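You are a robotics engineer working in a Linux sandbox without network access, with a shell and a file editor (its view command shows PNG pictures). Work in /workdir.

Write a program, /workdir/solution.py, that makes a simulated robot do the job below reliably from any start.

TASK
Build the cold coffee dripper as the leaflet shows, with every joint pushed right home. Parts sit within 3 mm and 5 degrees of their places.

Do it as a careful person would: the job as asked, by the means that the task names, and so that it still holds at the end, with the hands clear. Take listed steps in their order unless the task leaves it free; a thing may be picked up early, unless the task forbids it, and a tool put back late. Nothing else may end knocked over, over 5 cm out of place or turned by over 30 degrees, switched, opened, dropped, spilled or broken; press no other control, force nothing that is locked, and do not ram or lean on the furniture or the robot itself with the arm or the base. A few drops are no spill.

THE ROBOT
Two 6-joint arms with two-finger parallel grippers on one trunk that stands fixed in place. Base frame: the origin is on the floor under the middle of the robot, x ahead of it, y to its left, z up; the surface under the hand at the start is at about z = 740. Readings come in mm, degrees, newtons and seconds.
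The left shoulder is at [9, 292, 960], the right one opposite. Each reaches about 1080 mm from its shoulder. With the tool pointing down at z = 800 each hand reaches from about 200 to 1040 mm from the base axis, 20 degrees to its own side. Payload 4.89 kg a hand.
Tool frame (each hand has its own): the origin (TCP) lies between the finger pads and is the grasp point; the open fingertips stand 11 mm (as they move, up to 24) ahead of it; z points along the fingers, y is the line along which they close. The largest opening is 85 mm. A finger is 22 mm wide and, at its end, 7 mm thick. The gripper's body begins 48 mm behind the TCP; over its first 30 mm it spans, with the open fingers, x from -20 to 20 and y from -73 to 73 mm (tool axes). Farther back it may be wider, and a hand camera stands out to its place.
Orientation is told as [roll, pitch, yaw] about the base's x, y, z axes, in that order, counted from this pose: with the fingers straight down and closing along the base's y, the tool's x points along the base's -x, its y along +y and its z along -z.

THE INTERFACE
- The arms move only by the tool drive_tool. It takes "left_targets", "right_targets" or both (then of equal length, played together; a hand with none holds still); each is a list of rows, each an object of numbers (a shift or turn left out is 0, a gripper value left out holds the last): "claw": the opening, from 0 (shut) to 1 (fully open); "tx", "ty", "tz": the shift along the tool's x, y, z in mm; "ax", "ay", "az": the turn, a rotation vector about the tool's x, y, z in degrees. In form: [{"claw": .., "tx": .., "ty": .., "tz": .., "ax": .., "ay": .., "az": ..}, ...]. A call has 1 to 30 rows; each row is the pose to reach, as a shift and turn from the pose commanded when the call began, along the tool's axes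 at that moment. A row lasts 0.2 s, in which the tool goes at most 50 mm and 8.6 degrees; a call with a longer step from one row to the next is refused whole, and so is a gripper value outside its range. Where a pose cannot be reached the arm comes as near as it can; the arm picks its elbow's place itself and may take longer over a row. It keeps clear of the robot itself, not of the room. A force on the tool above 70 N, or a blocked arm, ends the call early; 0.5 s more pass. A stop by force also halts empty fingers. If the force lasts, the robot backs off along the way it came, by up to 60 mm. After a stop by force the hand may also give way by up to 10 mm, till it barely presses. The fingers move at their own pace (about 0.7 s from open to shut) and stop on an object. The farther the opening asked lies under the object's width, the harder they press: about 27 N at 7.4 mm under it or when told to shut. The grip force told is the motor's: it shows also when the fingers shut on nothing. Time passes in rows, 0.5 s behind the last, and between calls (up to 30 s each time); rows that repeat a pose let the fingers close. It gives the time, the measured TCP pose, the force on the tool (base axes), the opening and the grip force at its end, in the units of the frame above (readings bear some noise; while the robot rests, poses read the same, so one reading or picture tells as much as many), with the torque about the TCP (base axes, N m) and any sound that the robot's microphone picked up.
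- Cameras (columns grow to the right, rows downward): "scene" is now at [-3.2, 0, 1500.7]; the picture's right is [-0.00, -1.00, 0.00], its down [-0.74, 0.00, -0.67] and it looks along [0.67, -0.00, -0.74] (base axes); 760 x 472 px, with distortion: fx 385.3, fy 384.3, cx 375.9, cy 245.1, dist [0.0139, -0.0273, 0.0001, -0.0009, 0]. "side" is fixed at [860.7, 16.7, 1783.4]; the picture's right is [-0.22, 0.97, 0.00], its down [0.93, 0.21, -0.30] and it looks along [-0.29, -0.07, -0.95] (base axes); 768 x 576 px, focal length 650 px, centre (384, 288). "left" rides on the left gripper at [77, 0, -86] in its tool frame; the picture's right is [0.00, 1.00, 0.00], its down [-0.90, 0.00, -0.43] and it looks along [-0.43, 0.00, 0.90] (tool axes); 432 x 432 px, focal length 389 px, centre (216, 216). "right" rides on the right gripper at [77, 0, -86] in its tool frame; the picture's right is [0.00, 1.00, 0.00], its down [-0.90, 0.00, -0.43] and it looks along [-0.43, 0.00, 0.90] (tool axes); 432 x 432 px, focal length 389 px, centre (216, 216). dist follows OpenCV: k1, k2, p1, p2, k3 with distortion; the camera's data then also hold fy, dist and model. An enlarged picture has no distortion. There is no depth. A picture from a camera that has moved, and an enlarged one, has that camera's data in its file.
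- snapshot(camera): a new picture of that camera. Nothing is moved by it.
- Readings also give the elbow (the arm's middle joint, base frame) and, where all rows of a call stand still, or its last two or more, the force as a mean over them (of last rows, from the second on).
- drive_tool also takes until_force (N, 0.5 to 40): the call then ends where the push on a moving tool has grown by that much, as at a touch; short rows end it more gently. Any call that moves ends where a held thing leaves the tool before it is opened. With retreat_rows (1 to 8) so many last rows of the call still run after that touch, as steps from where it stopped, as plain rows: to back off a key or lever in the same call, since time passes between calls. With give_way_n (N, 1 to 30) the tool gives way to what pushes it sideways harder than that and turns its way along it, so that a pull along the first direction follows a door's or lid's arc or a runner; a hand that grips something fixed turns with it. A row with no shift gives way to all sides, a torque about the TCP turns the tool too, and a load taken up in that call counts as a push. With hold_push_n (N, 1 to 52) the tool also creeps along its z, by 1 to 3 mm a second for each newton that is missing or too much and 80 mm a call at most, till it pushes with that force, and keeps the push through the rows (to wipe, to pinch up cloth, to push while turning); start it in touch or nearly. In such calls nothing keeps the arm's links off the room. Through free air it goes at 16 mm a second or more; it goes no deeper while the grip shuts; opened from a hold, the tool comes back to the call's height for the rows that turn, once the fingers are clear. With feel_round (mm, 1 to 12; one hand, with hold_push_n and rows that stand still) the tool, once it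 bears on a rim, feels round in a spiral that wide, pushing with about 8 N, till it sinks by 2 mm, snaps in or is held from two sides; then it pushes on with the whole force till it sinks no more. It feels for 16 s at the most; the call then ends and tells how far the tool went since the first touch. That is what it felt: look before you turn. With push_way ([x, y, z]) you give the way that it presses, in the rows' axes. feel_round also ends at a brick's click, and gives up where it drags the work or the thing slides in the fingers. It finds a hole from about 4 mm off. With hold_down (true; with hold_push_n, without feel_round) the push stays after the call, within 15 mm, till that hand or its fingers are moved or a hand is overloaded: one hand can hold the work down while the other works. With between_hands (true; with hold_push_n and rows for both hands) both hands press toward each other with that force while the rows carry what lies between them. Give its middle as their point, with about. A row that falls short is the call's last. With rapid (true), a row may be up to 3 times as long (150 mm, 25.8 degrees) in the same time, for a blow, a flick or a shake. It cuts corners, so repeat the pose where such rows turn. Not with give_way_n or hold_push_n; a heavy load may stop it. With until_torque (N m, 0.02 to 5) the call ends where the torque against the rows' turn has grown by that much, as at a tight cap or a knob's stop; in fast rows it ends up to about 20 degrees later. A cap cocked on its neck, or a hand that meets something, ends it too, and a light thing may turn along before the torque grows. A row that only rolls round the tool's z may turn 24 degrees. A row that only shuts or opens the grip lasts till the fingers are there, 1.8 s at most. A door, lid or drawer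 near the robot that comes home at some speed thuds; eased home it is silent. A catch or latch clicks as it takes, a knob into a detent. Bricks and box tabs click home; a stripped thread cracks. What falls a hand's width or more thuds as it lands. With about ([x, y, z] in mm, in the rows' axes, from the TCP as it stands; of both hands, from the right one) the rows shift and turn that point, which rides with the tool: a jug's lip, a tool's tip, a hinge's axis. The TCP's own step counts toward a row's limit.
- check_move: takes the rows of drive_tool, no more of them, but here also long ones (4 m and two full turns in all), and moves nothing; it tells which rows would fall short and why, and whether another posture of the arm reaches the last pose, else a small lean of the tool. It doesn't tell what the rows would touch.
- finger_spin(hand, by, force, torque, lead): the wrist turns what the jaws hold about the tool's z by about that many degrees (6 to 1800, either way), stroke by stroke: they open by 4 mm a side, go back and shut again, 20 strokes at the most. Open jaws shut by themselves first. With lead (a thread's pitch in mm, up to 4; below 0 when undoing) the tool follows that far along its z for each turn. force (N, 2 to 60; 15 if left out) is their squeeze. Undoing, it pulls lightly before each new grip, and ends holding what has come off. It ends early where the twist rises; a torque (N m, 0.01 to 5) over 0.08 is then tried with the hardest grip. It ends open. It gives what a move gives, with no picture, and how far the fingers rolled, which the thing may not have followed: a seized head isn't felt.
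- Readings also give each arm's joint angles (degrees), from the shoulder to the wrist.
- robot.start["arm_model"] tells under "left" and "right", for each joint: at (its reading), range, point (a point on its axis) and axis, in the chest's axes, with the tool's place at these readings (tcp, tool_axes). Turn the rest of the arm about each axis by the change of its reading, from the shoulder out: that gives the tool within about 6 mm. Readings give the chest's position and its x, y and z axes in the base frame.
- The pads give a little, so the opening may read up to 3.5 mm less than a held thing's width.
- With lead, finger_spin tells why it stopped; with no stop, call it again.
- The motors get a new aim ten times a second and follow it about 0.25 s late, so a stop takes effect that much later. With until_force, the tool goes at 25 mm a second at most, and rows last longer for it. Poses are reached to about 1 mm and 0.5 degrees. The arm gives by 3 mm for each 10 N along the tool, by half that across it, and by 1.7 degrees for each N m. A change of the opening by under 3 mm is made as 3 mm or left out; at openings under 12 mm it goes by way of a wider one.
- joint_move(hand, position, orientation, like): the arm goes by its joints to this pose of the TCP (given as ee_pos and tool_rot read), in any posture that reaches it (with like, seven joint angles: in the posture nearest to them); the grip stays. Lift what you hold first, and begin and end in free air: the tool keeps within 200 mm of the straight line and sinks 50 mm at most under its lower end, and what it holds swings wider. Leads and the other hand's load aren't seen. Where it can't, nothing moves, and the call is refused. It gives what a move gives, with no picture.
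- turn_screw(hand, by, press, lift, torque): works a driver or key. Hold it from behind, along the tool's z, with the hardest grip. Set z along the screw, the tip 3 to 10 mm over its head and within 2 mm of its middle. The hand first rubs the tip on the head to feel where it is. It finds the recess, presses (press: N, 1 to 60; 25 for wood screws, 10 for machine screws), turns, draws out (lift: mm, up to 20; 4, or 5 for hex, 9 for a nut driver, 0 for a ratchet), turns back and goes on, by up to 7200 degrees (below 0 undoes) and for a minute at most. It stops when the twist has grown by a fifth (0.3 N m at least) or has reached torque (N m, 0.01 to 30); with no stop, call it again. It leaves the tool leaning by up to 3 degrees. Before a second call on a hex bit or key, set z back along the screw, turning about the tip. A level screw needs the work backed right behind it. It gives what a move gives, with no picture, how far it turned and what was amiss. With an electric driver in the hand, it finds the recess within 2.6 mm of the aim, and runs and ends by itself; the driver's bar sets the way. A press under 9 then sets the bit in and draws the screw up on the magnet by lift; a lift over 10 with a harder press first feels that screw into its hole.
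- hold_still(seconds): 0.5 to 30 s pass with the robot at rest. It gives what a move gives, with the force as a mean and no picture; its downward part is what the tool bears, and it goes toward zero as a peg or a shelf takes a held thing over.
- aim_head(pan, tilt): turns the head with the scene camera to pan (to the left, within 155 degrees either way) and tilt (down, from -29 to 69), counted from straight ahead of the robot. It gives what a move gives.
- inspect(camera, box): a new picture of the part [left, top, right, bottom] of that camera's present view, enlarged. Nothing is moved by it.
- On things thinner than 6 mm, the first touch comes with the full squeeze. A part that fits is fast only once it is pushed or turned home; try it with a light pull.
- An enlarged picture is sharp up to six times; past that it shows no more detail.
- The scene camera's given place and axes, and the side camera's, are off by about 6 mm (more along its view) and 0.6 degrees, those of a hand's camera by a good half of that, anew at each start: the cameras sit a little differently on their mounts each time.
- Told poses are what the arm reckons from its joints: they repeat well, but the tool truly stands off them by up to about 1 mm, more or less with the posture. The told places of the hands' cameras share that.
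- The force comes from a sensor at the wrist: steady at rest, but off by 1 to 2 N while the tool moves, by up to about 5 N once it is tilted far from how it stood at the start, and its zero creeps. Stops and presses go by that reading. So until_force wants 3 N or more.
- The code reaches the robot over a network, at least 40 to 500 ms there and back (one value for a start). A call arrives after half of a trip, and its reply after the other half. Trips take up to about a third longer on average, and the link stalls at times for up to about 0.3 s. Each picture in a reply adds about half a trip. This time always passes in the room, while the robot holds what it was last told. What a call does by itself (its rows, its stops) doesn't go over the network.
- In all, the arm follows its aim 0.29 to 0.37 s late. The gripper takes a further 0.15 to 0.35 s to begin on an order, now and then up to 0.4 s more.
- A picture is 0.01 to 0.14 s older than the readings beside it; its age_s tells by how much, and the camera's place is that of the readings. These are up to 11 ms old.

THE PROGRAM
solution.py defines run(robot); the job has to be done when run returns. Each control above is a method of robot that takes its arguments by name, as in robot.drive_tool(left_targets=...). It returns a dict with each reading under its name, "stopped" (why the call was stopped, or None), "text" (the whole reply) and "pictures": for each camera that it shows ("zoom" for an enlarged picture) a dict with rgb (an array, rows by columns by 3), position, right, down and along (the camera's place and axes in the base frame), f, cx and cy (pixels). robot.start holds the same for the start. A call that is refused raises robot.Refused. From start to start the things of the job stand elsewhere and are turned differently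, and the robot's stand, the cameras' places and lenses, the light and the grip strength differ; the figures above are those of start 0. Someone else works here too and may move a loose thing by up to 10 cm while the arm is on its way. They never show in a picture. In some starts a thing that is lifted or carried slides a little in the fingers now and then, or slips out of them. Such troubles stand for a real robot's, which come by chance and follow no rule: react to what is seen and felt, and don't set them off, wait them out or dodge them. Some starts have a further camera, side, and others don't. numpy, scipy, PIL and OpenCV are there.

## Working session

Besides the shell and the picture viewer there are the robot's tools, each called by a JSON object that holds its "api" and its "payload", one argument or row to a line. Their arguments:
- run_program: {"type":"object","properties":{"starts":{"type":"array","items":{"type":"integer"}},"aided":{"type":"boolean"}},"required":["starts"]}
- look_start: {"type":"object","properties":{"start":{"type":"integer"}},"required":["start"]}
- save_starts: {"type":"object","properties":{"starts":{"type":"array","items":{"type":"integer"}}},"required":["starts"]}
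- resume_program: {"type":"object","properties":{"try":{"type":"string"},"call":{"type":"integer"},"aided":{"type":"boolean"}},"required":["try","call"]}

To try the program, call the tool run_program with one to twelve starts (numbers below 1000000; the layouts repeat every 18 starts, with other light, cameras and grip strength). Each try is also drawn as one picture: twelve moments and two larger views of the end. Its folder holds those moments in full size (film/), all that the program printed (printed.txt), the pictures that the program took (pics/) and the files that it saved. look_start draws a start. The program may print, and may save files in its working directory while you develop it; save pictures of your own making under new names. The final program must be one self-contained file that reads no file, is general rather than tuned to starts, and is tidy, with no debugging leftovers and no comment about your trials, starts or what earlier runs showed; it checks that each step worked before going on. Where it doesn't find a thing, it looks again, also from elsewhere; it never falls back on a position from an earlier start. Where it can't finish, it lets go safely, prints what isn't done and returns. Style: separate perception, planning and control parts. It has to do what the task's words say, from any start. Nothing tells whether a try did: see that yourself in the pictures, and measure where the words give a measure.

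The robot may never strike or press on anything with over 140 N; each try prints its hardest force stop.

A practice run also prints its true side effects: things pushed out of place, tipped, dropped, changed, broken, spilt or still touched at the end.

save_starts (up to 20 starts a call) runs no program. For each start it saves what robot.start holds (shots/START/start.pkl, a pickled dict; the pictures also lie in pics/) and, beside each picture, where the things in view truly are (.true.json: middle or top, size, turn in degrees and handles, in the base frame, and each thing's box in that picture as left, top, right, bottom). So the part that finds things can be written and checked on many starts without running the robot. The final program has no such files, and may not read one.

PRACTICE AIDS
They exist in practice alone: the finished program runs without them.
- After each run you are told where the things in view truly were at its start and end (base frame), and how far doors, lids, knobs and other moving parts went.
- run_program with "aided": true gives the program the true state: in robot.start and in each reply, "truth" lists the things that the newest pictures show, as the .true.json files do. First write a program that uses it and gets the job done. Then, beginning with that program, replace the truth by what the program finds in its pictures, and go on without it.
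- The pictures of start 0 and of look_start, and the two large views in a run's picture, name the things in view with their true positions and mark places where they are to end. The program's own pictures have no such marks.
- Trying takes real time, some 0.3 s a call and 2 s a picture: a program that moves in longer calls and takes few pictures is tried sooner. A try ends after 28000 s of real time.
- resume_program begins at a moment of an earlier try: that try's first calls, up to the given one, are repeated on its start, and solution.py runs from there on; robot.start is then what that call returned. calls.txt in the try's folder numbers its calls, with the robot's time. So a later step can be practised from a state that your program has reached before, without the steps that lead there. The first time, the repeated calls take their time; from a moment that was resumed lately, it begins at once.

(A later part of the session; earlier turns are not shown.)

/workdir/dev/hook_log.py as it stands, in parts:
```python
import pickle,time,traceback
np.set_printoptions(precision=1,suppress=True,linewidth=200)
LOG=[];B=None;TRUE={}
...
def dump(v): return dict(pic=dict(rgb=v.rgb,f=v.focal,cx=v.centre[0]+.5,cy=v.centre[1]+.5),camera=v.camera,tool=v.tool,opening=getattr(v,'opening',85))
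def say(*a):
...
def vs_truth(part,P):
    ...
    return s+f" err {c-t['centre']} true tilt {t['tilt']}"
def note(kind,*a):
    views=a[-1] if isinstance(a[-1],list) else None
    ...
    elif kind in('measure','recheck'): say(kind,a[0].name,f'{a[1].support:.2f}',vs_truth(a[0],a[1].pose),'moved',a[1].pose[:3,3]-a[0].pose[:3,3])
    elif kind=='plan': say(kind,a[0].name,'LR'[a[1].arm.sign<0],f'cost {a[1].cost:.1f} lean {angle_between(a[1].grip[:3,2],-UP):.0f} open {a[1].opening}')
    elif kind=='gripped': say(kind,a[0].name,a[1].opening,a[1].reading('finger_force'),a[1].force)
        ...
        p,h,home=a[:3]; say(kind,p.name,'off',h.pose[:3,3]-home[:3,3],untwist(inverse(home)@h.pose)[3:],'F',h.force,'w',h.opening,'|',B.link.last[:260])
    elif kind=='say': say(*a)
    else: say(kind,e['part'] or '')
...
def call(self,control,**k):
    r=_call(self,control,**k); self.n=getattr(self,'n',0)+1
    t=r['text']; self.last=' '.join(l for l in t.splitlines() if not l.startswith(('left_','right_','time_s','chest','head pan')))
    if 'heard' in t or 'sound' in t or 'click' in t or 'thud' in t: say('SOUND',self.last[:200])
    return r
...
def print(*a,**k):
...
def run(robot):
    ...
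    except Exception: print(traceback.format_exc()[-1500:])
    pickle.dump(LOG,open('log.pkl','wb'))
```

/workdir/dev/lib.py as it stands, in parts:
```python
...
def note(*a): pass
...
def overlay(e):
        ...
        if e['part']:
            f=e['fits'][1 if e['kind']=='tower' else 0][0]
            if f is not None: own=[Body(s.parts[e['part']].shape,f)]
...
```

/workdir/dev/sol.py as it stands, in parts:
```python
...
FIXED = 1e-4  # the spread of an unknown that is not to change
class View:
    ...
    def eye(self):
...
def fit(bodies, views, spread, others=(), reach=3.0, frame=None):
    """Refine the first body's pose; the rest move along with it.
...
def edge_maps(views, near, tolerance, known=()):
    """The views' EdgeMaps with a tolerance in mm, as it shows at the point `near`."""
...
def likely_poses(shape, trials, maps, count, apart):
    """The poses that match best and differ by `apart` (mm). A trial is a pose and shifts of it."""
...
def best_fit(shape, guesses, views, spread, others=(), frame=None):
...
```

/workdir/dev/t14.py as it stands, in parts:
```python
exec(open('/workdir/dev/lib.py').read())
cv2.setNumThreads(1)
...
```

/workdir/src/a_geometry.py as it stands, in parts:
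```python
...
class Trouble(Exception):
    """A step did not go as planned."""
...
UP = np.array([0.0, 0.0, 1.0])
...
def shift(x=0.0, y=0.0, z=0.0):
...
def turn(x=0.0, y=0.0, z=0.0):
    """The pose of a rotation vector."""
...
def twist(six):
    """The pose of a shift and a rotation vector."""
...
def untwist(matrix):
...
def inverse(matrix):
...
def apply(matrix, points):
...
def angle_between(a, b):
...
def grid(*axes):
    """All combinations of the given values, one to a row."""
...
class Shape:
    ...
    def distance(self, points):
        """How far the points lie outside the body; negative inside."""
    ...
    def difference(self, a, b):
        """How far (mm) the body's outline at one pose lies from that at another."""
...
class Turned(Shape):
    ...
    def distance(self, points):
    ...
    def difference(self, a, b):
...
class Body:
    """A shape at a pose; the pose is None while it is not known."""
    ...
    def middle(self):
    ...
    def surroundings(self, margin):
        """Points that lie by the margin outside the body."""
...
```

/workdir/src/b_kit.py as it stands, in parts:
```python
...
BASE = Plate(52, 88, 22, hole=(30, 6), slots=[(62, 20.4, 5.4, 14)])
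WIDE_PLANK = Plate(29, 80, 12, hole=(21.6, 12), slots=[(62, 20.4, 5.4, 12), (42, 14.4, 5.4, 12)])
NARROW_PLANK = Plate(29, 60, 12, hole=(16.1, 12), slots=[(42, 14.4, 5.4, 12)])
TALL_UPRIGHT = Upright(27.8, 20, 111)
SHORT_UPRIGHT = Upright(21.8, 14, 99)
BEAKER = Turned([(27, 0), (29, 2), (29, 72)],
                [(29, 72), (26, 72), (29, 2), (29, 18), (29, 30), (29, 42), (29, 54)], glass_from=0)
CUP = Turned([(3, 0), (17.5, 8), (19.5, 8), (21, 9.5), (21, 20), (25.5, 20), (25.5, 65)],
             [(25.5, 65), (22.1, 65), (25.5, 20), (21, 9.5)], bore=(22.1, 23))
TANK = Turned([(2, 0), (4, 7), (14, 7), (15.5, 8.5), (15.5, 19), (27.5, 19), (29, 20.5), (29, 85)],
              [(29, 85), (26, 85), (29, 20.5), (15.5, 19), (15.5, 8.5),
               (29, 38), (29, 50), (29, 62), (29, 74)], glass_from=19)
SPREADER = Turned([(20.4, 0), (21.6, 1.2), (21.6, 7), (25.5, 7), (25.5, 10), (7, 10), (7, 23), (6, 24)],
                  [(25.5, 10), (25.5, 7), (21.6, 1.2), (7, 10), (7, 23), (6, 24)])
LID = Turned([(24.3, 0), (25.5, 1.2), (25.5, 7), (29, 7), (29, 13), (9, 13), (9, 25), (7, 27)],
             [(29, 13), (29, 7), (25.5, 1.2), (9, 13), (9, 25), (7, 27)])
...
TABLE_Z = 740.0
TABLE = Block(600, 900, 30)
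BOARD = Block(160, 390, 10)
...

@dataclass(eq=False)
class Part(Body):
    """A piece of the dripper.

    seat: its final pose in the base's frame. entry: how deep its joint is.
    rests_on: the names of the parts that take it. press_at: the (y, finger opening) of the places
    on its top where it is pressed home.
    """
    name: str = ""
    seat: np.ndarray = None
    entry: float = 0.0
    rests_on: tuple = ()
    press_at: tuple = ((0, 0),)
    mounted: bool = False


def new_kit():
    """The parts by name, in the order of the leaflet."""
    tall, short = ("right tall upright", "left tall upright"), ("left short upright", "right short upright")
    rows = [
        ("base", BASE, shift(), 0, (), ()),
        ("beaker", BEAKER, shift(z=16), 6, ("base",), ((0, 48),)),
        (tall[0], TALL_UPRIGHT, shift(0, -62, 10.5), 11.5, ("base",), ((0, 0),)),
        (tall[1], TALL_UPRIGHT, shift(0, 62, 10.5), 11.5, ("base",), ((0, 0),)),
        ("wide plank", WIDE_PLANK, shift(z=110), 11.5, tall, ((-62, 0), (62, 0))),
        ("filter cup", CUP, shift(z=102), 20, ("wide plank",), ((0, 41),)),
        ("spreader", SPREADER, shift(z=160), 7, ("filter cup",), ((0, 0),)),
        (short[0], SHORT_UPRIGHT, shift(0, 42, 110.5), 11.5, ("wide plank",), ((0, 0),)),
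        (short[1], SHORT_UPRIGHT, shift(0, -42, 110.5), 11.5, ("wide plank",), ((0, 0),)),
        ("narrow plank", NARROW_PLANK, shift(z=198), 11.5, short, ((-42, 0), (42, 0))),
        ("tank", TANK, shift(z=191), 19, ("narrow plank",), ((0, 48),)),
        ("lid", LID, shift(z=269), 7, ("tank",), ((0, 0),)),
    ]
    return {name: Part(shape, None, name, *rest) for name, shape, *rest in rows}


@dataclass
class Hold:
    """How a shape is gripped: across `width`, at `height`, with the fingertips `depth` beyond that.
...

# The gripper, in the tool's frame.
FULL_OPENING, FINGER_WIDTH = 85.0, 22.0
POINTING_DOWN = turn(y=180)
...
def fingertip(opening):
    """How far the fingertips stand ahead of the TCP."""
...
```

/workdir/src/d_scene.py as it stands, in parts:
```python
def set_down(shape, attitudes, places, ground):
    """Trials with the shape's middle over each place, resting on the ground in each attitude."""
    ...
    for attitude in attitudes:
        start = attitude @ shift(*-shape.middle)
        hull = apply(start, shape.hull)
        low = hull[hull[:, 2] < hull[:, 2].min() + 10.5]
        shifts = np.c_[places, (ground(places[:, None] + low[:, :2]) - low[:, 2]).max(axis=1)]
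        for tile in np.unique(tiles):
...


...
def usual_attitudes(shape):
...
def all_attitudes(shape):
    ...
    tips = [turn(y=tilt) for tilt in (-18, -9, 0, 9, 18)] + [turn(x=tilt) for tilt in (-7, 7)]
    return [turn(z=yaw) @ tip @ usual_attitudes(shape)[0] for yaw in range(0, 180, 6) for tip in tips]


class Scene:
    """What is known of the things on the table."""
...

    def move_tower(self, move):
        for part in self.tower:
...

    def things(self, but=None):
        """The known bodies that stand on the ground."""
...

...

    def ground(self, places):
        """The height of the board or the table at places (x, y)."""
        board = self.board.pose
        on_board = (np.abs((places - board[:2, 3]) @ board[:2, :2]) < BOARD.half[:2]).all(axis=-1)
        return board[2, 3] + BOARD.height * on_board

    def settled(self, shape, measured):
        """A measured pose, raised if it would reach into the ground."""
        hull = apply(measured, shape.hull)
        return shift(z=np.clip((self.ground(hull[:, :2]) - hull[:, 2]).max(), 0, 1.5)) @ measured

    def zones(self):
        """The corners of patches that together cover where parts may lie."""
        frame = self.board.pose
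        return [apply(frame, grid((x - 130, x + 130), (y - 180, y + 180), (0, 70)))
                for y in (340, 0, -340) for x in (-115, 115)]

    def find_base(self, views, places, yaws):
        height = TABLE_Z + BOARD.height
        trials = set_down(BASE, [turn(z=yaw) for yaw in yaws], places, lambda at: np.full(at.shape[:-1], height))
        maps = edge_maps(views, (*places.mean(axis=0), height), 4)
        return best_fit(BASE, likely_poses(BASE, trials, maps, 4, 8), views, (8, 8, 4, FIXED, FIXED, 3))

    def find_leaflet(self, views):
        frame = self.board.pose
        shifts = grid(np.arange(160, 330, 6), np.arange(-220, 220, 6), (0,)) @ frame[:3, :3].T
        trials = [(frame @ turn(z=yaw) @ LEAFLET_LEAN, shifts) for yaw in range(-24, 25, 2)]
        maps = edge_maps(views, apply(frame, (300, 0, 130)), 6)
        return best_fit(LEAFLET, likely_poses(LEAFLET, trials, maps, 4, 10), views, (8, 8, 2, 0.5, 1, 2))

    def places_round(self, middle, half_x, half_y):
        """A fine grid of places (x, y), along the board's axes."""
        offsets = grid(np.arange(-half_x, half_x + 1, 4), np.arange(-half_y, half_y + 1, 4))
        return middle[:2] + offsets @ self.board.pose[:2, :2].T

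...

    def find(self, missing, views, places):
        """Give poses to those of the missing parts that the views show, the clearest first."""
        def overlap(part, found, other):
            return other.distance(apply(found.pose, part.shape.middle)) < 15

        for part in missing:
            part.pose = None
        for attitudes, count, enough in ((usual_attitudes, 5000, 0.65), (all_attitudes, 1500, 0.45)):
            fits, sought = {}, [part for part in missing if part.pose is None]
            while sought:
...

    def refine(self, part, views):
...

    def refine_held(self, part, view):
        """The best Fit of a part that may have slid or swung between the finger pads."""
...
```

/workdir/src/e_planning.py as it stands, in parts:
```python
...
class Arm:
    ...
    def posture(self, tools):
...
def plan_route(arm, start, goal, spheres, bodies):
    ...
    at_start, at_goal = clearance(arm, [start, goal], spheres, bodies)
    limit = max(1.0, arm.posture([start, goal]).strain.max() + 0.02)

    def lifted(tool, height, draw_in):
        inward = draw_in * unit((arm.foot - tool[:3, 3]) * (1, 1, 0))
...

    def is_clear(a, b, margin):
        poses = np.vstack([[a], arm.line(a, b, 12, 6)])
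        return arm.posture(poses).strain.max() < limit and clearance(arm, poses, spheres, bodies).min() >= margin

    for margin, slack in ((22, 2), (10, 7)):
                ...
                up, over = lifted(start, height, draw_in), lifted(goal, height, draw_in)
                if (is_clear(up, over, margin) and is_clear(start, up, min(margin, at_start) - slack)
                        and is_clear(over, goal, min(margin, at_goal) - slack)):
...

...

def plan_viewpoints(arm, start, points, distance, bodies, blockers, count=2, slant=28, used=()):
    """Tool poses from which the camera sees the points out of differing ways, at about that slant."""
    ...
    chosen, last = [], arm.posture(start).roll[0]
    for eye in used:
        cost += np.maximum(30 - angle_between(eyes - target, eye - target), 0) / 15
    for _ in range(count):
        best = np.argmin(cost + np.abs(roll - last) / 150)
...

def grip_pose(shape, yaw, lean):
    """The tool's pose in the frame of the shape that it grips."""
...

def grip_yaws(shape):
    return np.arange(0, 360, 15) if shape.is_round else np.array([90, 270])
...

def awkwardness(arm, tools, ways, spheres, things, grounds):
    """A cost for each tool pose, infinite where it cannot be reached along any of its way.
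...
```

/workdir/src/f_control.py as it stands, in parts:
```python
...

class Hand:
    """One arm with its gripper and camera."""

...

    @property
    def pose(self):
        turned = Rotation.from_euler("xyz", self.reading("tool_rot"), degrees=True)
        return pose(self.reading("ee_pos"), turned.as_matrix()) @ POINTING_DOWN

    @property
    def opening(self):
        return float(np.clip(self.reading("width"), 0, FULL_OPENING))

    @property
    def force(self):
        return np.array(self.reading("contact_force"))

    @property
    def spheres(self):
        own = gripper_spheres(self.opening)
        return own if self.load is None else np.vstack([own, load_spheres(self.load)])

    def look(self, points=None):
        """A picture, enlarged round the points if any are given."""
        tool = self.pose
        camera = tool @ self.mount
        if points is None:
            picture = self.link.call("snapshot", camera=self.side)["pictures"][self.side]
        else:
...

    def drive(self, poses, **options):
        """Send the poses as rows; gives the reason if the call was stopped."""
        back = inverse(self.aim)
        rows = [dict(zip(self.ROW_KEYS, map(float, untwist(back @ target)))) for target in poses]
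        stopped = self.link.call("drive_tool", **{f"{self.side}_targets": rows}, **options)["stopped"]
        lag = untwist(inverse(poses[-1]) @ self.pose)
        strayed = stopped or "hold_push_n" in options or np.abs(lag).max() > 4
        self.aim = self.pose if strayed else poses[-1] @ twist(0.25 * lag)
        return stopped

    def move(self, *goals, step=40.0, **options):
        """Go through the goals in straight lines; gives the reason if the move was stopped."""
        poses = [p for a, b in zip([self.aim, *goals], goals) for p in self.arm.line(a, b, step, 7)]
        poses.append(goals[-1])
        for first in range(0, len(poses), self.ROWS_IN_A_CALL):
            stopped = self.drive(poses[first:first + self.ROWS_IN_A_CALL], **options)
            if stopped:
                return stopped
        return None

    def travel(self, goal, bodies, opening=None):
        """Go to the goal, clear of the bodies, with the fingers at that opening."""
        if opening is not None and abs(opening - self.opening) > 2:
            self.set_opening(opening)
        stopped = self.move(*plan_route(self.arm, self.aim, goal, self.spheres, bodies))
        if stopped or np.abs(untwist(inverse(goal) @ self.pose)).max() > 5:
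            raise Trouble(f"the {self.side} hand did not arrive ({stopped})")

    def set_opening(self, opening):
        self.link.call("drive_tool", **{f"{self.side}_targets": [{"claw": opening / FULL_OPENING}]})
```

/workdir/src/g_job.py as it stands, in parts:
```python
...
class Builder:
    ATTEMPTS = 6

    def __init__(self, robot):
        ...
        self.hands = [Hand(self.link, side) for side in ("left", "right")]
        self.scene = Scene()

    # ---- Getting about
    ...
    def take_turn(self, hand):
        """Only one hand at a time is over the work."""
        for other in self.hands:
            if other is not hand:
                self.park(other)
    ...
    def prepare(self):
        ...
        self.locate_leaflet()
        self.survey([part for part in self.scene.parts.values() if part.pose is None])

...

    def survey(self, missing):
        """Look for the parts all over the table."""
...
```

View /workdir/v.png

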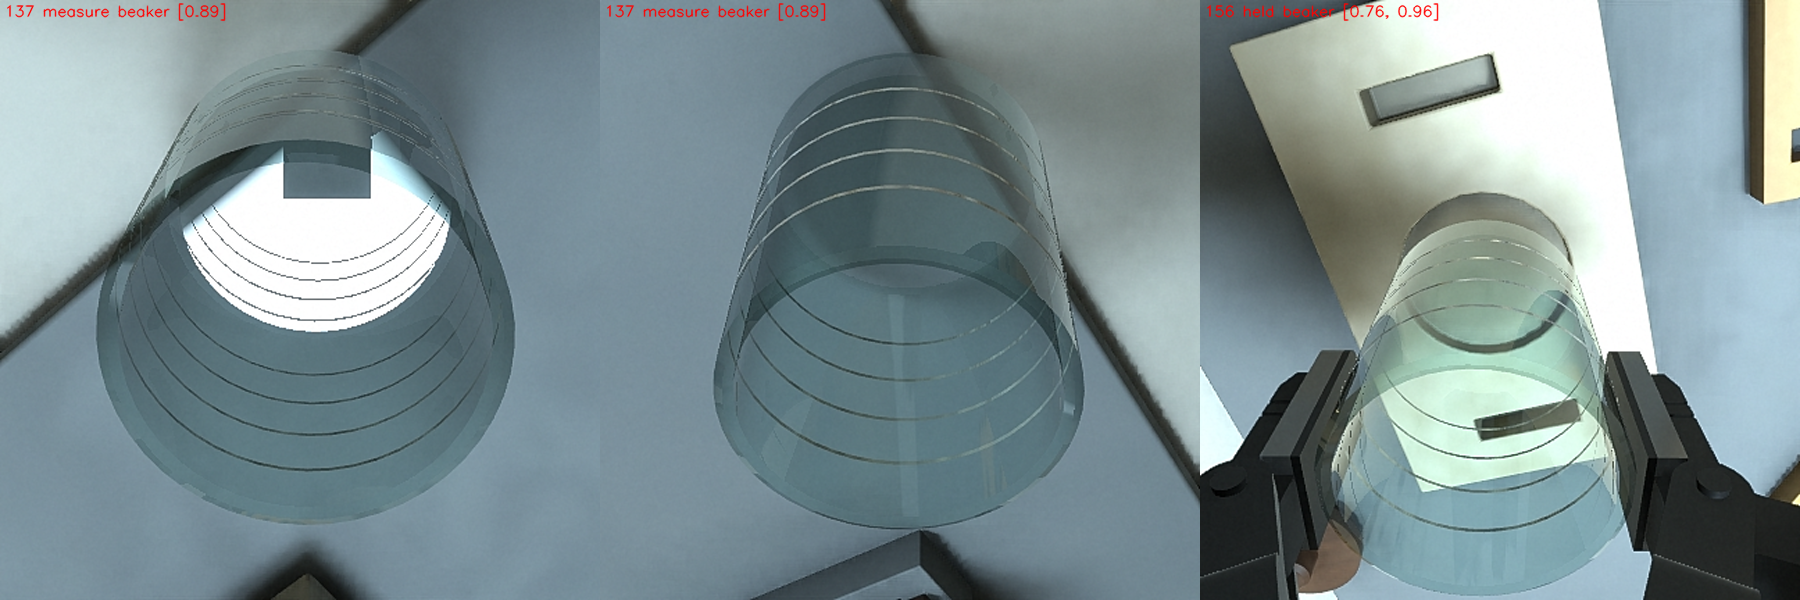

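```bash
cd /workdir && cp -r src dev/src_v1 && python3 - <<'EOF'
import re
def sub(path,a,b,count=1):
    s=open(path).read(); assert a in s,(path,a); open(path,'w').write(s.replace(a,b,count))

# ---- kit
p='src/b_kit.py'
sub(p,"""                [(29, 72), (26, 72), (29, 2), (29, 18), (29, 30), (29, 42), (29, 54)], glass_from=0)""",
"""                [(29, 72), (26.5, 72), (29, 2), *((29.3, z) for z in (18.5, 30.5, 42.5, 54.5))], glass_from=0)""")
sub(p,"""              [(29, 85), (26, 85), (29, 20.5), (15.5, 19), (15.5, 8.5),
               (29, 38), (29, 50), (29, 62), (29, 74)], glass_from=19)""",
"""              [(29, 85), (26, 85), (29, 20.5), (15.5, 19), (15.5, 8.5), *((29.3, z) for z in (38, 50, 62, 74))],
              glass_from=19)""")
s=open(p).read()
a=s.index('@dataclass\nclass Hold'); b=s.index('# The gripper, in the tool')
s=s[:a]+'''@dataclass(frozen=True)
class Hold:
    """How a shape is gripped: across `width`, at `height`, with the fingertips `depth` beyond that.

    The tool leans from the shape's axis by `lean`, about the line along which it closes.
    """
    width: float
    height: float
    depth: float
    lean: float


def holds(width, height, depth, *leans):
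    """Holds at these leans to either side; a leaning finger's corner is what reaches `depth`."""
    return [Hold(width, height, depth - FINGER_WIDTH / 2 * np.sin(np.radians(lean)), side * lean)
            for lean in leans for side in ((1, -1) if lean % 180 else (1,))]


def upright_holds(shape):
    """By its edges: from above while it stands, else aslant with the fingers clear of the ground."""
    width, height = 2 * shape.half[0], shape.height
    return (holds(width, height - 23, 14, 0, 15, 30) + holds(width, 0.6 * height, 2, 45)
            + holds(width, 0.6 * height, 7.5, 60))


SLANTS, STEEP = (0, 15, 30, 45, 60), (0, 12)
HOLDS = {BEAKER: holds(58, 58, 20, *SLANTS), CUP: holds(51, 50, 20, *SLANTS), TANK: holds(58, 70, 20, *SLANTS),
         TALL_UPRIGHT: upright_holds(TALL_UPRIGHT), SHORT_UPRIGHT: upright_holds(SHORT_UPRIGHT),
         WIDE_PLANK: holds(58, 6, 4, *STEEP), NARROW_PLANK: holds(58, 6, 4, *STEEP),
         SPREADER: holds(14, 17, 5.5, *STEEP), LID: holds(18, 20, 5.5, *STEEP)}

# Further holds, which serve to lay a part down in a better way.
TURNING_HOLDS = {BEAKER: holds(58, 36, 20, 90, 135), CUP: holds(51, 40, 20, 90, 135), TANK: holds(58, 50, 20, 90, 135),
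                 TALL_UPRIGHT: holds(55.6, 55, 15, 90), SHORT_UPRIGHT: holds(43.6, 50, 15, 90),
                 WIDE_PLANK: [], NARROW_PLANK: [],
                 SPREADER: holds(51, 8.5, 10, 45, 75, 90, 105, 120), LID: holds(58, 10, 10, 45, 75, 90, 105, 120)}

'''
g=open(p).read()[b:]
a2=s.index('@dataclass(frozen=True)\nclass Hold')
s=s[:a2]+g+'\n\n'+s[a2:].rstrip()+'\n'
open(p,'w').write(s)

# ---- planning
p='src/e_planning.py'
s=open(p).read()
a=s.index('def grip_pose'); b=s.index('def grip_yaws')
s=s[:a]+'''def grip_pose(hold, yaw):
    """The tool's pose in the frame of the shape that it grips."""
    return (shift(z=hold.height) @ turn(z=yaw) @ POINTING_DOWN @ turn(y=hold.lean)
            @ shift(z=hold.depth - fingertip(hold.width)))


'''+s[b:]
a=s.index('def awkwardness')
s=s[:a]+'''def awkwardness(arm, tools, spheres, things, grounds, rise=0.0):
    """A cost for each tool pose, infinite if it cannot be reached along the tool's z or from `rise` above."""
    poses = np.stack([tools @ shift(z=-back) for back in np.linspace(0, STANDOFF, 4)] + [shift(z=rise) @ tools], axis=1)
    strain = arm.posture(poses).strain.reshape(len(tools), -1).max(axis=1)
    gap, above = (clearance(arm, poses, spheres, bodies).reshape(len(tools), -1).min(axis=1)
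                  for bodies in (things, grounds))
    cost = (2 * strain ** 2 + (np.maximum(12 - gap, 0) / 5) ** 2 + np.maximum(1.5 - above, 0)
            + (angle_between(tools[:, :3, 2], -UP) / 40) ** 2)
    return np.where((strain < 1) & (gap > 1) & (above > -0.5), cost, np.inf)


@dataclass
class Transfer:
    """How a part is to be moved from `start`: the arm, the fingers' opening on the way in, the tool's
    pose on the part, and how far the part is turned about its axis at the goal."""
    cost: float
    arm: Arm
    hold: Hold
    opening: float
    start: np.ndarray
    grip: np.ndarray
    goal_turn: np.ndarray


def plan_transfer(arms, part, goal, things, grounds, options):
    """The easiest Transfer of a body to a goal pose with one of the holds in `options`, or None."""
    yaws, transfers = grip_yaws(part.shape), []
    for arm, hold in product(arms, options):
        grips = np.array([grip_pose(hold, yaw) for yaw in yaws])
        setting = awkwardness(arm, goal @ grips, gripper_spheres(hold.width + RELEASE_PLAY), things, grounds, rise=50)
        if np.isinf(setting).all():
            continue
        for start, play in product(equal_poses(part), (27, 12, 6)):
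            taking = awkwardness(arm, start @ grips, gripper_spheres(hold.width + play), things, grounds, rise=40)
            taking[clearance(arm, start @ grips, gripper_spheres(hold.width), grounds) < -0.3] = np.inf
            rolling = np.abs(arm.posture(start @ grips).roll[:, None] - arm.posture(goal @ grips).roll)
            reaching = np.linalg.norm(part.middle - arm.foot)
            costs = taking[:, None] + setting + rolling / 200 + abs(hold.lean) / 20 + 20 / play + reaching / 300
            take, put = np.unravel_index(np.argmin(costs), costs.shape)
            transfers.append(Transfer(costs[take, put], arm, hold, hold.width + play, start, grips[take],
                                      turn(z=yaws[put] - yaws[take])))
    return min((each for each in transfers if np.isfinite(each.cost)), key=lambda each: each.cost, default=None)


def plan_detour(arms, part, seat, scene):
    """A Transfer to a free place, and the pose there, from which the part can be taken to its seat."""
    shape, things, grounds = part.shape, scene.things(but=part), scene.grounds()
    best = (np.inf, None, None)
    for place in scene.free_places(part):
        for release, rest in laying_attitudes(shape):
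            goal, settled = (scene.resting(shape, attitude, place) for attitude in (release, rest))
            first = plan_transfer(arms, part, goal, things, grounds, HOLDS[shape] + TURNING_HOLDS[shape])
            if first and first.cost < best[0]:
                second = plan_transfer(arms, Body(shape, settled), seat, things, grounds, HOLDS[shape])
                if second and first.cost + second.cost < best[0]:
                    best = (first.cost + second.cost, first, goal)
    return best[1:]


def laying_attitudes(shape):
    """Pairs of the attitude in which a part may be let go on the ground, and that in which it comes to rest."""
    if shape in (SPREADER, LID):
        return [(np.eye(4), np.eye(4))] + [(turn(z=yaw) @ turn(y=tilt), np.eye(4))
                                           for yaw in range(0, 360, 90) for tilt in (35, 65)]
    lying = turn(y=90) if shape.is_round else usual_attitudes(shape)[0]
    attitudes = [turn(z=yaw) @ lying for yaw in range(0, 360 if shape.is_round else 180, 60)]
    return [(attitude, attitude) for attitude in attitudes + [np.eye(4)] * (shape is BEAKER)]


def plan_press(arms, part, scene):
    """The arm, and the poses in which its fingertips touch the part's places to be pressed."""
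    yaws = grip_yaws(part.shape)
    level = shift(*apply(part.pose, (0, 0, part.shape.height))) @ pose(rotation=scene.base.pose[:3, :3])
    tools = np.array([[level @ shift(y=y) @ turn(z=yaw) @ POINTING_DOWN @ shift(z=-fingertip(part.press_opening))
                       for y in part.press_at] for yaw in yaws])
    costs = np.array([[arm.posture(row).strain.max() + np.abs(arm.posture(row).roll).max() / 300
                       + np.linalg.norm(part.middle - arm.foot) / 300 for row in tools] for arm in arms])
    arm, yaw = np.unravel_index(np.argmin(costs), costs.shape)
    return arms[arm], tools[yaw]
'''
s=s.replace('''@dataclass
class Posture:''','''STANDOFF = 75.0  # how far before a part the open fingers line up
RELEASE_PLAY = 14.0  # how much wider than a part they open to let it go
HEADROOM = 75.0  # hands and loads cross the table above this height


@dataclass
class Posture:''')
s=s.replace(", count=2, slant=28, used=()):",", count=2, slant=28):").replace('''    for eye in used:
        cost += np.maximum(30 - angle_between(eyes - target, eye - target), 0) / 15
''','')
s=s.replace('''    def is_clear(a, b, margin):
        poses = np.vstack([[a], arm.line(a, b, 12, 6)])
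        return arm.posture(poses).strain.max() < limit and clearance(arm, poses, spheres, bodies).min() >= margin
''','''    def is_clear(a, b, margin, more=()):
        poses = np.vstack([[a], arm.line(a, b, 12, 6)])
        return (arm.posture(poses).strain.max() < limit
                and clearance(arm, poses, spheres, [*bodies, *more]).min() >= margin)
''').replace("if (is_clear(up, over, margin) and","if (is_clear(up, over, margin, [clutter]) and").replace('''    limit = max(1.0, arm.posture([start, goal]).strain.max() + 0.02)
''','''    limit = max(1.0, arm.posture([start, goal]).strain.max() + 0.02)
    clutter = Body(TABLE, shift(600, 0, TABLE_Z + BOARD.height + HEADROOM - TABLE.height))
''')
open(p,'w').write(s)

p='src/b_kit.py'
s=open(p).read()
a=s.index('@dataclass(eq=False)\nclass Part'); b=s.index('# The gripper, in the tool')
s=s[:a]+'''@dataclass(eq=False)
class Part(Body):
    """A piece of the dripper.

    seat: its final pose in the base's frame. entry: how deep its joint is.
    rests_on: the names of the parts that take it.
    press_at, press_opening: where along y, and with the fingers how far apart, its top is pressed.
    """
    name: str = ""
    seat: np.ndarray = None
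    entry: float = 0.0
    rests_on: tuple = ()
    press_at: tuple = (0,)
    press_opening: float = 0.0
    mounted: bool = False


def new_kit():
    """The parts by name, in the order of the leaflet."""
    tall, short = ("right tall upright", "left tall upright"), ("left short upright", "right short upright")
    rows = [
        ("base", BASE, shift()),
        ("beaker", BEAKER, shift(z=16), 6, ("base",), (0,), 48),
        (tall[0], TALL_UPRIGHT, shift(0, -62, 10.5), 11.5, ("base",)),
        (tall[1], TALL_UPRIGHT, shift(0, 62, 10.5), 11.5, ("base",)),
        ("wide plank", WIDE_PLANK, shift(z=110), 11.5, tall, (-62, 62, -62)),
        ("filter cup", CUP, shift(z=102), 12, ("wide plank",), (0,), 41),
        ("spreader", SPREADER, shift(z=160), 7, ("filter cup",)),
        (short[0], SHORT_UPRIGHT, shift(0, 42, 110.5), 11.5, ("wide plank",)),
        (short[1], SHORT_UPRIGHT, shift(0, -42, 110.5), 11.5, ("wide plank",)),
        ("narrow plank", NARROW_PLANK, shift(z=198), 11.5, short, (-42, 42, -42)),
        ("tank", TANK, shift(z=191), 12, ("narrow plank",), (0,), 48),
        ("lid", LID, shift(z=269), 7, ("tank",)),
    ]
    return {name: Part(shape, None, name, *rest) for name, shape, *rest in rows}


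'''+s[b:]
open(p,'w').write(s)

# ---- scene
p='src/d_scene.py'
sub(p,'''        start = attitude @ shift(*-shape.middle)
        hull = apply(start, shape.hull)
        low = hull[hull[:, 2] < hull[:, 2].min() + 10.5]
''','''        start = attitude @ shift(*-shape.middle)
        hull = apply(start, shape.hull)
        low = hull[hull[:, 2] < hull[:, 2].min() + 23]
''')
sub(p,'''    return [turn(z=yaw) @ tip @ usual_attitudes(shape)[0] for yaw in range(0, 180, 6) for tip in tips]
''','''    lying = usual_attitudes(shape)[0]
    poises = [tip @ lying for tip in tips] + ([np.eye(4), turn(y=90)] if isinstance(shape, Upright) else [])
    return [turn(z=yaw) @ poise for yaw in range(0, 180, 6) for poise in poises]
''')
s=open(p).read()
a=s.index('    def move_tower'); b=s.index('    def things')
s=s[:a]+'''    @property
    def loose(self):
        return [part for part in self.parts.values() if not part.mounted]

    def move_tower(self, move):
        for part in self.tower:
            part.pose = move @ part.pose

    def carriers(self, part):
        return [self.parts[name] for name in part.rests_on]

    def seat_of(self, part):
        """Where the part belongs, going by how the tops of its carriers stand."""
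        offsets = [apply(carrier.pose - self.base.pose @ carrier.seat, (0, 0, carrier.shape.height))
                   for carrier in self.carriers(part)]
        return shift(*np.mean(offsets, axis=0)[:2]) @ self.base.pose @ part.seat

    def misfit(self, part):
        """How far a part stands beside its seat and above it, and by what angle it is turned."""
        off = untwist(inverse(self.seat_of(part)) @ part.pose)
        angle = angle_between(part.pose[:3, 2], UP) if part.shape.is_round else np.linalg.norm(off[3:])
        return np.hypot(*off[:2]), off[2], angle

'''+s[b:]
a=s.index('    def ground(self'); b=s.index('    def find_base')
s=s[:a]+'''    def ground(self, places):
        """The height of the base, the board or the table at places (x, y)."""
        heights = np.full(places.shape[:-1], self.board.pose[2, 3])
        for body in (self.board, self.base):
            over = (np.abs((places - body.pose[:2, 3]) @ body.pose[:2, :2]) < body.shape.half[:2]).all(axis=-1)
            heights[over] = body.pose[2, 3] + body.shape.height
        return heights

    def resting(self, shape, attitude, place):
        """The pose of a shape that rests in that attitude with its middle over the place."""
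        start, shifts = next(set_down(shape, [attitude], place[None], self.ground))
        return shift(*shifts[0]) @ start

    def settled(self, shape, measured):
        """A measured pose, raised if it would reach a little into the ground."""
        hull = apply(measured, shape.hull)
        depths = self.ground(hull[:, :2]) - hull[:, 2]
        return shift(z=depths[depths < 2].max(initial=0)) @ measured

    def free_places(self, part):
        """The roomiest place (x, y) on either half of the board."""
        places = self.places_round(self.board.middle, 105, 330)[::3]
        points = np.c_[places, self.ground(places)]
        room = np.min([body.distance(points) for body in self.things(but=part)]
                      + [self.base.distance(points) - 50], axis=0)
        left = places[:, 1] > self.board.middle[1]
        return [places[half][np.argmax(room[half])] for half in (left, ~left)]

    def zones(self, scale):
        """The corners of patches that together cover the board and its surroundings."""
        return [apply(self.board.pose, grid((x - 130, x + 130), (y - 180, y + 180), (0, 70)) * (scale, scale, 1))
                for x, y in ((-115, 340), (115, 340), (115, 0), (-115, 0), (-115, -340), (115, -340))]

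'''+s[b:]
s=s.replace('''    def find(self, missing, views, places):
        """Give poses to those of the missing parts that the views show, the clearest first."""
        def overlap(part, found, other):
            return other.distance(apply(found.pose, part.shape.middle)) < 15

        for part in missing:
            part.pose = None
''','''    def find(self, views, places):
        """Bring the loose parts' poses up to date; those that the views do not show get none."""
        def overlap(part, found, other):
            return other.distance(apply(found.pose, part.shape.middle)) < 8

        for part in self.loose:
            if part.pose is not None:
                found = fit([part], views, (3, 3, 2, 3, 3, 3), self.things(but=part))
                note("find", "check", part, found)  #DBG
                part.pose = found.pose if found.support > 0.55 else None
''').replace("sought = {}, [part for part in missing if part.pose is None]","sought = {}, [part for part in self.loose if part.pose is None]")
a=s.index('    def refine_held')
s=s[:a]+'''    def refine_held(self, held, view):
        """The Fit of a held Body, which may have slid or swung between the finger pads."""
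        tool = view.tool
        shifts = grid(np.arange(-12, 13, 2), (0,), np.arange(-12, 17, 2)) @ tool[:3, :3].T
        trials = [(tool @ turn(y=angle) @ inverse(tool) @ held.pose, shifts) for angle in range(-21, 22, 3)]
        guesses = likely_poses(held.shape, trials, edge_maps([view], held.middle, 1.5), 5, 2)
        slid = best_fit(held.shape, [held.pose, *guesses], [view], (2, 0.4, 1, 0.4, 2, 0.4), frame=tool)
        fast = fit([held], [view], (0.3, 0.3, 0.15, 0.2, 0.3, 0.2), reach=2, frame=tool)
        note("slide", slid, fast)  #DBG
        return slid if slid.support > fast.support + 0.06 else fast

    def align_tower(self, part, views, others=()):
        """Move the tower to where the views show the parts that take this one; gives their support."""
        bodies = self.carriers(part)
        if bodies[0].shape is TANK:
            bodies += self.carriers(bodies[0])
        slack = (1.5, 1.5, 1.0 if len(views) > 1 else 0.2, FIXED, FIXED, FIXED if bodies[0].shape.is_round else 0.3)
        found = fit(bodies, views, slack, [*(body for body in self.tower if body not in bodies), *others])
        note("align", part, found)  #DBG
        if found.support > 0.4:
            self.move_tower(found.move)
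        return found.support
'''
open(p,'w').write(s)

# ---- control
p='src/f_control.py'
s=open(p).read()
a=s.index('    def drive(self')
s=s[:a]+'''    def drive(self, poses, **options):
        """Send the poses as rows; gives the reason if the call was stopped."""
        back = inverse(self.aim)
        rows = [dict(zip(self.ROW_KEYS, map(float, untwist(back @ target)))) for target in poses]
        stopped = self.link.call("drive_tool", **{f"{self.side}_targets": rows}, **options)["stopped"]
        lag = untwist(inverse(poses[-1]) @ self.pose)
        strayed = stopped or "hold_push_n" in options or np.abs(lag).max() > 4
        self.aim = self.pose if strayed else poses[-1] @ twist(0.25 * lag)
        if self.load is not None and ("left the tool" in str(stopped) or self.opening < self.load.width - 5):
            self.link.call("hold_still", seconds=1.5)
            note("slip", self)  #DBG
            if self.opening < 3:
                self.load = None
            raise Trouble("it slipped in the fingers")
        return stopped

    def move(self, *goals, step=40.0, **options):
        """Go through the goals in straight lines; gives the reason if the move was stopped."""
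        poses = [p for a, b in zip([self.aim, *goals], goals) for p in self.arm.line(a, b, step, 7)]
        poses.append(goals[-1])
        for first in range(0, len(poses), self.ROWS_IN_A_CALL):
            stopped = self.drive(poses[first:first + self.ROWS_IN_A_CALL], **options)
            if stopped:
                return stopped
        return None

    def travel(self, goal, bodies, opening=None):
        """Go to the goal, clear of the bodies, with the fingers at that opening."""
        if opening is not None and abs(opening - self.opening) > 2:
            self.set_opening(opening)
        stopped = self.move(*plan_route(self.arm, self.aim, goal, self.spheres, bodies))
        if stopped or np.abs(untwist(inverse(goal) @ self.pose)).max() > 5:
            raise Trouble(f"the {self.side} hand did not arrive ({stopped})")

    def push_down(self, force, **options):
        down = [float(share) for share in -self.aim[2, :3]]
        self.drive([self.aim] * 8, hold_push_n=float(force), push_way=down, **options)

    def set_opening(self, opening):
        self.link.call("drive_tool", **{f"{self.side}_targets": [{"claw": min(opening / FULL_OPENING, 1.0)}]})

    def let_go(self):
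        """Open the fingers a little and draw them back."""
        self.set_opening(self.opening + RELEASE_PLAY)
        self.load = None
        note("opened", self)  #DBG
        self.move(self.aim @ shift(z=-STANDOFF), step=15)
'''
s=s.replace('''class Hand:
''','''@dataclass(eq=False)
class Load(Body):
    """What a hand holds: its pose in the tool's frame, its width, and the pose that it was taken from."""
    width: float = 0.0
    origin: np.ndarray = None


class Hand:
''')
s=s.replace('''    @property
    def force(self):
        return np.array(self.reading("contact_force"))

''','')
open(p,'w').write(s)

# ---- job
p='src/g_job.py'
s=open(p).read()
s=s.replace('''    ATTEMPTS = 6
''','''    ATTEMPTS = 10
    PRESS_FORCE = 48.0
''')
s=s.replace("self.survey([part for part in self.scene.parts.values() if part.pose is None])","self.survey()")
s=s.replace('''        self.scene = Scene()
''','''        self.arms = [hand.arm for hand in self.hands]
        self.scene = Scene()
''')
a=s.index('    def survey(')
s=s[:a]+'''    def survey(self, scale=1.0, count=1, slant=10):
        """Look for the loose parts all over the board, and beyond it as far as the scale says."""
        scene = self.scene
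        for hand in self.hands:
            self.park(hand)
        zones = scene.zones(scale)
        views = [self.head.look(zone) for zone in zones]
        for zone in zones:
            views += self.views_of(self.nearer_hand(zone.mean(axis=0)), zone, 340, [scene.leaflet, *scene.tower],
                                   enlarge=False, count=count, slant=slant)
        note("survey", views)  #DBG
        scene.find(views, scene.places_round(scene.board.middle, 235 * scale, 510 * scale))

    def measure(self, part):
        """Fix a loose part's pose from close by; if it is not there, look for it ever more widely."""
        scene = self.scene
        for search in (None, {}, {"scale": 1.3, "count": 2, "slant": 25}):
            if search is not None:
                self.survey(**search)
            if part.pose is not None:
                views = self.views_of(self.nearer_hand(part.middle), part.surroundings(12), 200, scene.things(but=part))
                found = scene.refine(part, views)
                note("measure", part, found, views)  #DBG
                if found.support > 0.55:
                    part.pose = scene.settled(part.shape, found.pose)
                    return
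                part.pose = None
        raise Trouble("it is nowhere to be seen")

    def measure_mounted(self, part):
        """Look how a part that has been let go sits on the tower; gives its misfit."""
        scene = self.scene
        points = np.vstack([body.surroundings(5) for body in (part, *scene.carriers(part))])
        views = self.views_of(self.busy_hand, points, 230, [], slant=45)
        scene.align_tower(part, views)
        found = scene.refine(part, views)
        note("tower", part, found, views)  #DBG
        part.pose = found.pose if found.support > 0.45 else None
        if part.pose is None or max(scene.misfit(part)[0] / 3, scene.misfit(part)[2] / 6) > 1:
            part.mounted = False
            raise Trouble("it does not stand in its seat")
        return scene.misfit(part)

    # ---- Handling a part

    def take(self, part, plan):
        """Grip a part as planned and lift it; gives the hand."""
        scene, hand = self.scene, self.hands[self.arms.index(plan.arm)]
        note("plan", part, plan)  #DBG
        part.pose = plan.start
        self.take_turn(hand)
        hand.travel(part.pose @ plan.grip @ shift(z=-STANDOFF), scene.bodies(), plan.opening)
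        view = hand.look(part.surroundings(10))
        found = fit([part], [view], (1, 1, 0.2, 0.3, 0.3, 0.5), scene.things(but=part))
        note("recheck", part, found, [view])  #DBG
        if found.support < 0.4:
            raise Trouble("it has been moved")
        part.pose = scene.settled(part.shape, found.pose)
        tool = part.pose @ plan.grip
        if hand.move(tool @ shift(z=-50), step=10) or hand.move(tool, step=5, until_force=5):
            hand.move(tool @ shift(z=-STANDOFF), step=15)
            raise Trouble("the fingers met something on their way to it")
        hand.set_opening(0)
        note("gripped", part, hand)  #DBG
        if abs(hand.opening - plan.hold.width + 0.5) > 3.5:
            hand.set_opening(plan.opening)
            hand.move(tool @ shift(z=-STANDOFF), step=15)
            raise Trouble("the fingers missed it")
        centred = inverse(hand.pose) @ part.pose
        centred = shift(y=-apply(centred, (0, 0, plan.hold.height))[1]) @ centred
        hand.load, part.pose = Load(part.shape, centred, hand.opening, part.pose), None
        hand.move(shift(z=35) @ hand.aim, step=8)
        return hand

    def lay_down(self, hand, part, goal):
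        """Put the held part down loose, in that pose."""
        tool = goal @ inverse(hand.load.pose)
        hand.travel(shift(z=35) @ tool, self.scene.bodies())
        hand.move(shift(z=-4) @ tool, step=4, until_force=4)
        part.pose = hand.pose @ hand.load.pose
        hand.let_go()

    def line_up(self, hand, part, goal_turn):
        """Bring the held part over its seat and measure both; gives the tool's pose with the part home."""
        scene, load = self.scene, hand.load
        for _ in range(3):
            home = scene.seat_of(part) @ goal_turn @ inverse(load.pose)
            hand.travel(shift(z=part.entry + 30) @ home, scene.bodies())
            view = hand.look()
            found = scene.refine_held(Body(part.shape, view.tool @ load.pose), view)
            note("held", part, hand, found, [view])  #DBG
            if found.support < 0.4:
                raise Trouble("it does not show clearly in the fingers")
            slide = part.shape.difference(found.pose, view.tool @ load.pose)
            load.pose = inverse(view.tool) @ found.pose
            if slide < 3:
                scene.align_tower(part, [view], [Body(part.shape, found.pose)])
                return scene.seat_of(part) @ goal_turn @ inverse(load.pose)
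        raise Trouble("it keeps sliding in the fingers")

    def set_in(self, hand, part, goal_turn):
        """Lead the held part into its seat, push as hard as the grip allows, and let go."""
        for _ in range(3):
            home = self.line_up(hand, part, goal_turn)
            hand.move(shift(z=part.entry + 10) @ home, step=8)
            note("hover", part, hand, home)  #DBG
            hand.move(shift(z=-3) @ home, step=2, until_force=6)
            note("touch", part, hand, home)  #DBG
            force = 0.6 * hand.reading("finger_force")
            for feel in ({}, {"feel_round": 4}):
                hand.push_down(force, **feel)
                note("push", part, hand, home)  #DBG
                if hand.pose[2, 3] - home[2, 3] < max(part.entry - 3, 6):
                    part.pose, part.mounted = self.scene.seat_of(part), True
                    return hand.let_go()
            hand.move(shift(z=20) @ hand.aim, step=8)
        raise Trouble("it does not go into its seat")

    def mount(self, part):
        """Fetch a part and set it in; one that lies badly is first laid down elsewhere."""
        scene = self.scene
        for _ in range(3):
            self.measure(part)
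            seat = scene.seat_of(part)
            plan = plan_transfer(self.arms, part, seat, scene.things(but=part), scene.grounds(), HOLDS[part.shape])
            if plan:
                return self.set_in(self.take(part, plan), part, plan.goal_turn)
            plan, goal = plan_detour(self.arms, part, seat, scene)
            if not plan:
                break
            self.lay_down(self.take(part, plan), part, goal @ plan.goal_turn)
        raise Trouble("it cannot be gripped where it lies")

    def press(self, part):
        """Press a part home with the fingertips."""
        arm, tools = plan_press(self.arms, part, self.scene)
        hand = self.hands[self.arms.index(arm)]
        self.take_turn(hand)
        for tool in tools:
            hand.travel(shift(z=25) @ tool, self.scene.bodies(), part.press_opening)
            touched = hand.move(shift(z=-10) @ tool, step=3, until_force=6)
            note("felt", part, hand, tool)  #DBG
            if touched:
                hand.push_down(self.PRESS_FORCE)
                note("pressed", part, hand, tool)  #DBG
            hand.move(shift(z=25) @ tool, step=10)
            if not touched:
                raise Trouble("the fingertips did not find it")

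    def install(self, part):
        for _ in range(self.ATTEMPTS):
            try:
                self.put_back(part)
                if not part.mounted:
                    self.mount(part)
                self.measure_mounted(part)
                self.press(part)
                if self.measure_mounted(part)[1] < 1.5:
                    return
                raise Trouble("it is not right home yet")
            except Trouble as trouble:
                print(f"{part.name}: {trouble}")
        self.put_back(part)
        raise Trouble(f"the {part.name} could not be put in its place")

    def put_back(self, part):
        """Return a part that is still in a hand to where it was taken from."""
        for hand in self.hands:
            if hand.load is not None:
                self.lay_down(hand, part, hand.load.origin)

    def build(self):
        try:
            self.prepare()
            for part in self.scene.loose:
                self.install(part)
            print("The dripper is built.")
        except Trouble as trouble:
            print(f"Not finished: {trouble}. Not mounted: {', '.join(part.name for part in self.scene.loose)}.")
        for hand in self.hands:
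            self.park(hand)


def run(robot):
    Builder(robot).build()
'''
s=s.replace('''        """Only one hand at a time is over the work."""
''','''        """Only one hand at a time is over the work."""
        self.busy_hand = hand
''').replace('''        self.arms = [hand.arm for hand in self.hands]
''','''        self.arms = [hand.arm for hand in self.hands]
        self.busy_hand = self.hands[0]
''')
open(p,'w').write(s)

# ---- hook
p='dev/hook_log.py'
s=open(p).read()
a=s.index("    elif kind=='plan'"); b=s.index("    elif kind=='say'")
s=s[:a]+'''    elif kind=='plan': say(kind,a[0].name,'LR'[a[1].arm.sign<0],f'cost {a[1].cost:.1f} lean {a[1].hold.lean} tooltilt {angle_between((a[1].start@a[1].grip)[:3,2],-UP):.0f} open {a[1].opening:.0f}')
    elif kind=='gripped': say(kind,a[0].name,a[1].opening,a[1].reading('finger_force'),F(a[1]))
    elif kind=='slide': say(kind,f'slid {a[0].support:.2f} fast {a[1].support:.2f}',untwist(inverse(B.busy_hand.pose)@a[0].pose@inverse(B.busy_hand.load.pose)))
    elif kind=='align': say(kind,f'{a[1].support:.2f}',a[1].pose[:3,3]-B.scene.carriers(a[0])[0].pose[:3,3],f'yaw {untwist(a[1].move)[5]:.1f}')
    elif kind=='held':
        p,h,f=a[:3]; e['load']=h.load.pose; say(kind,p.name,f'w {h.opening} sup {f.support:.2f} slid',untwist(inverse(h.pose)@f.pose@inverse(h.load.pose)))
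    elif kind=='tower': say(kind,a[0].name,f'{a[1].support:.2f} off',untwist(inverse(B.scene.seat_of(a[0]))@a[1].pose)[:5 if a[0].shape.is_round else 6],vs_truth(a[0],a[1].pose))
    elif kind in('hover','touch','push','felt','pressed'):
        p,h,home=a[:3]; say(kind,p.name,'off',h.pose[:3,3]-home[:3,3],untwist(inverse(home)@h.pose)[3:],'F',F(h),'w',h.opening,'|',B.link.last[:160])
    elif kind in('slip','opened'): say(kind,'at',a[0].pose[:3,3],'w',a[0].opening,'F',F(a[0]),'from',a[0].load.origin[:3,3] if a[0].load else '')
'''+s[b:]
s=s.replace("def note(kind","def F(h): return np.array(h.reading('contact_force'))\ndef note(kind")
s=s.replace("""self.last=' '.join(l for l in t.splitlines() if not l.startswith(('left_','right_','time_s','chest','head pan')))""",
"""self.last=re.sub(r'\\s*\\(?(left|right|The)?:? ?(arm.s )?joints allow.*','',' '.join(l for l in t.splitlines() if not l.startswith(('left_','right_','time_s','chest','head pan')) and 'joints allow' not in l))""")
s=s.replace("import pickle,time,traceback","import pickle,time,traceback,re")
s=s.replace("say('SOUND',self.last[:200])","say('SOUND',re.findall(r'heard[^\\n]*',t))")
s=s.replace("    pickle.dump(LOG,open('log.pkl','wb'))","    say('END cpu',time.process_time()); pickle.dump(LOG,open('log.pkl','wb'))")
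open(p,'w').write(s)
sub('dev/lib.py',"f=e['fits'][1 if e['kind']=='tower' else 0][0]","f=e['fits'][0][0]")
EOF
python3 dev/build.py log && cat dev/t14.py && sed -n '/^# The gripper/,$p' src/b_kit.py | head -20
```

```text
exec(open('/workdir/dev/lib.py').read())
cv2.setNumThreads(1)
st=pickle.load(open('shots/0/start.pkl','rb')); arms=[Arm(h,st) for h in('left','right')]
def note(*a):
    if a[0]=='find':
        p,f=a[2:]; tr=T[NAMES[p.name]]
        e=np.linalg.norm(apply(f.pose,p.shape.middle)-tr['centre']); tilt=angle_between(f.pose[:3,2],UP)
        if e>5 or abs(tilt-tr['tilt'])>5 or f.support<0.65: print(k,a[1][:3],f'{p.name:13s} sup {f.support:.2f} err {e:6.1f} tilt {tilt:5.1f}/{tr["tilt"]}')
for k in map(int,sys.argv[1:]):
    s,views=load_scene(glob.glob(f'runs/00[67]_start{k}/survey.pkl')[0]); T=truth(k); t=time.time()
    s.find([p for p in s.parts.values() if p.pose is None],views,s.places_round(s.board.pose[:3,3],235,510))
    pickle.dump({n:p.pose for n,p in s.parts.items()},open(f'/tmp/poses{k}.pkl','wb'))
    o=[];t1=time.time()
    for p in list(s.parts.values())[1:]:
        if p.pose is None: o.append(p.name+' MISSING'); continue
        tr=plan_transfer(arms,p,s.base.pose@p.seat,s.things(p),s.grounds())
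        o.append(p.name+' NONE' if tr is None else f"{'LR'[tr.arm.sign<0]}{tr.cost:.1f}/{angle_between(tr.grip[:3,2],-UP):.0f}/{tr.opening:.0f}")
        p.pose=s.base.pose@p.seat; p.mounted=True
    print(k,f'{t1-t:.0f}s {time.time()-t1:.0f}s',' '.join(o),flush=True)
# The gripper, in the tool's frame.
FULL_OPENING, FINGER_WIDTH = 85.0, 22.0
POINTING_DOWN = turn(y=180)
HAND_CAMERA = shift(77, 0, -86) @ turn(y=-25.5) @ turn(z=90)


def fingertip(opening):
    """How far the fingertips stand ahead of the TCP."""
    return np.sqrt(57.5 ** 2 - (opening / 2 - 5.5) ** 2) - 33


@dataclass(frozen=True)
class Hold:
    """How a shape is gripped: across `width`, at `height`, with the fingertips `depth` beyond that.

    The tool leans from the shape's axis by `lean`, about the line along which it closes.
    """
    width: float
    height: float
    depth: float
```

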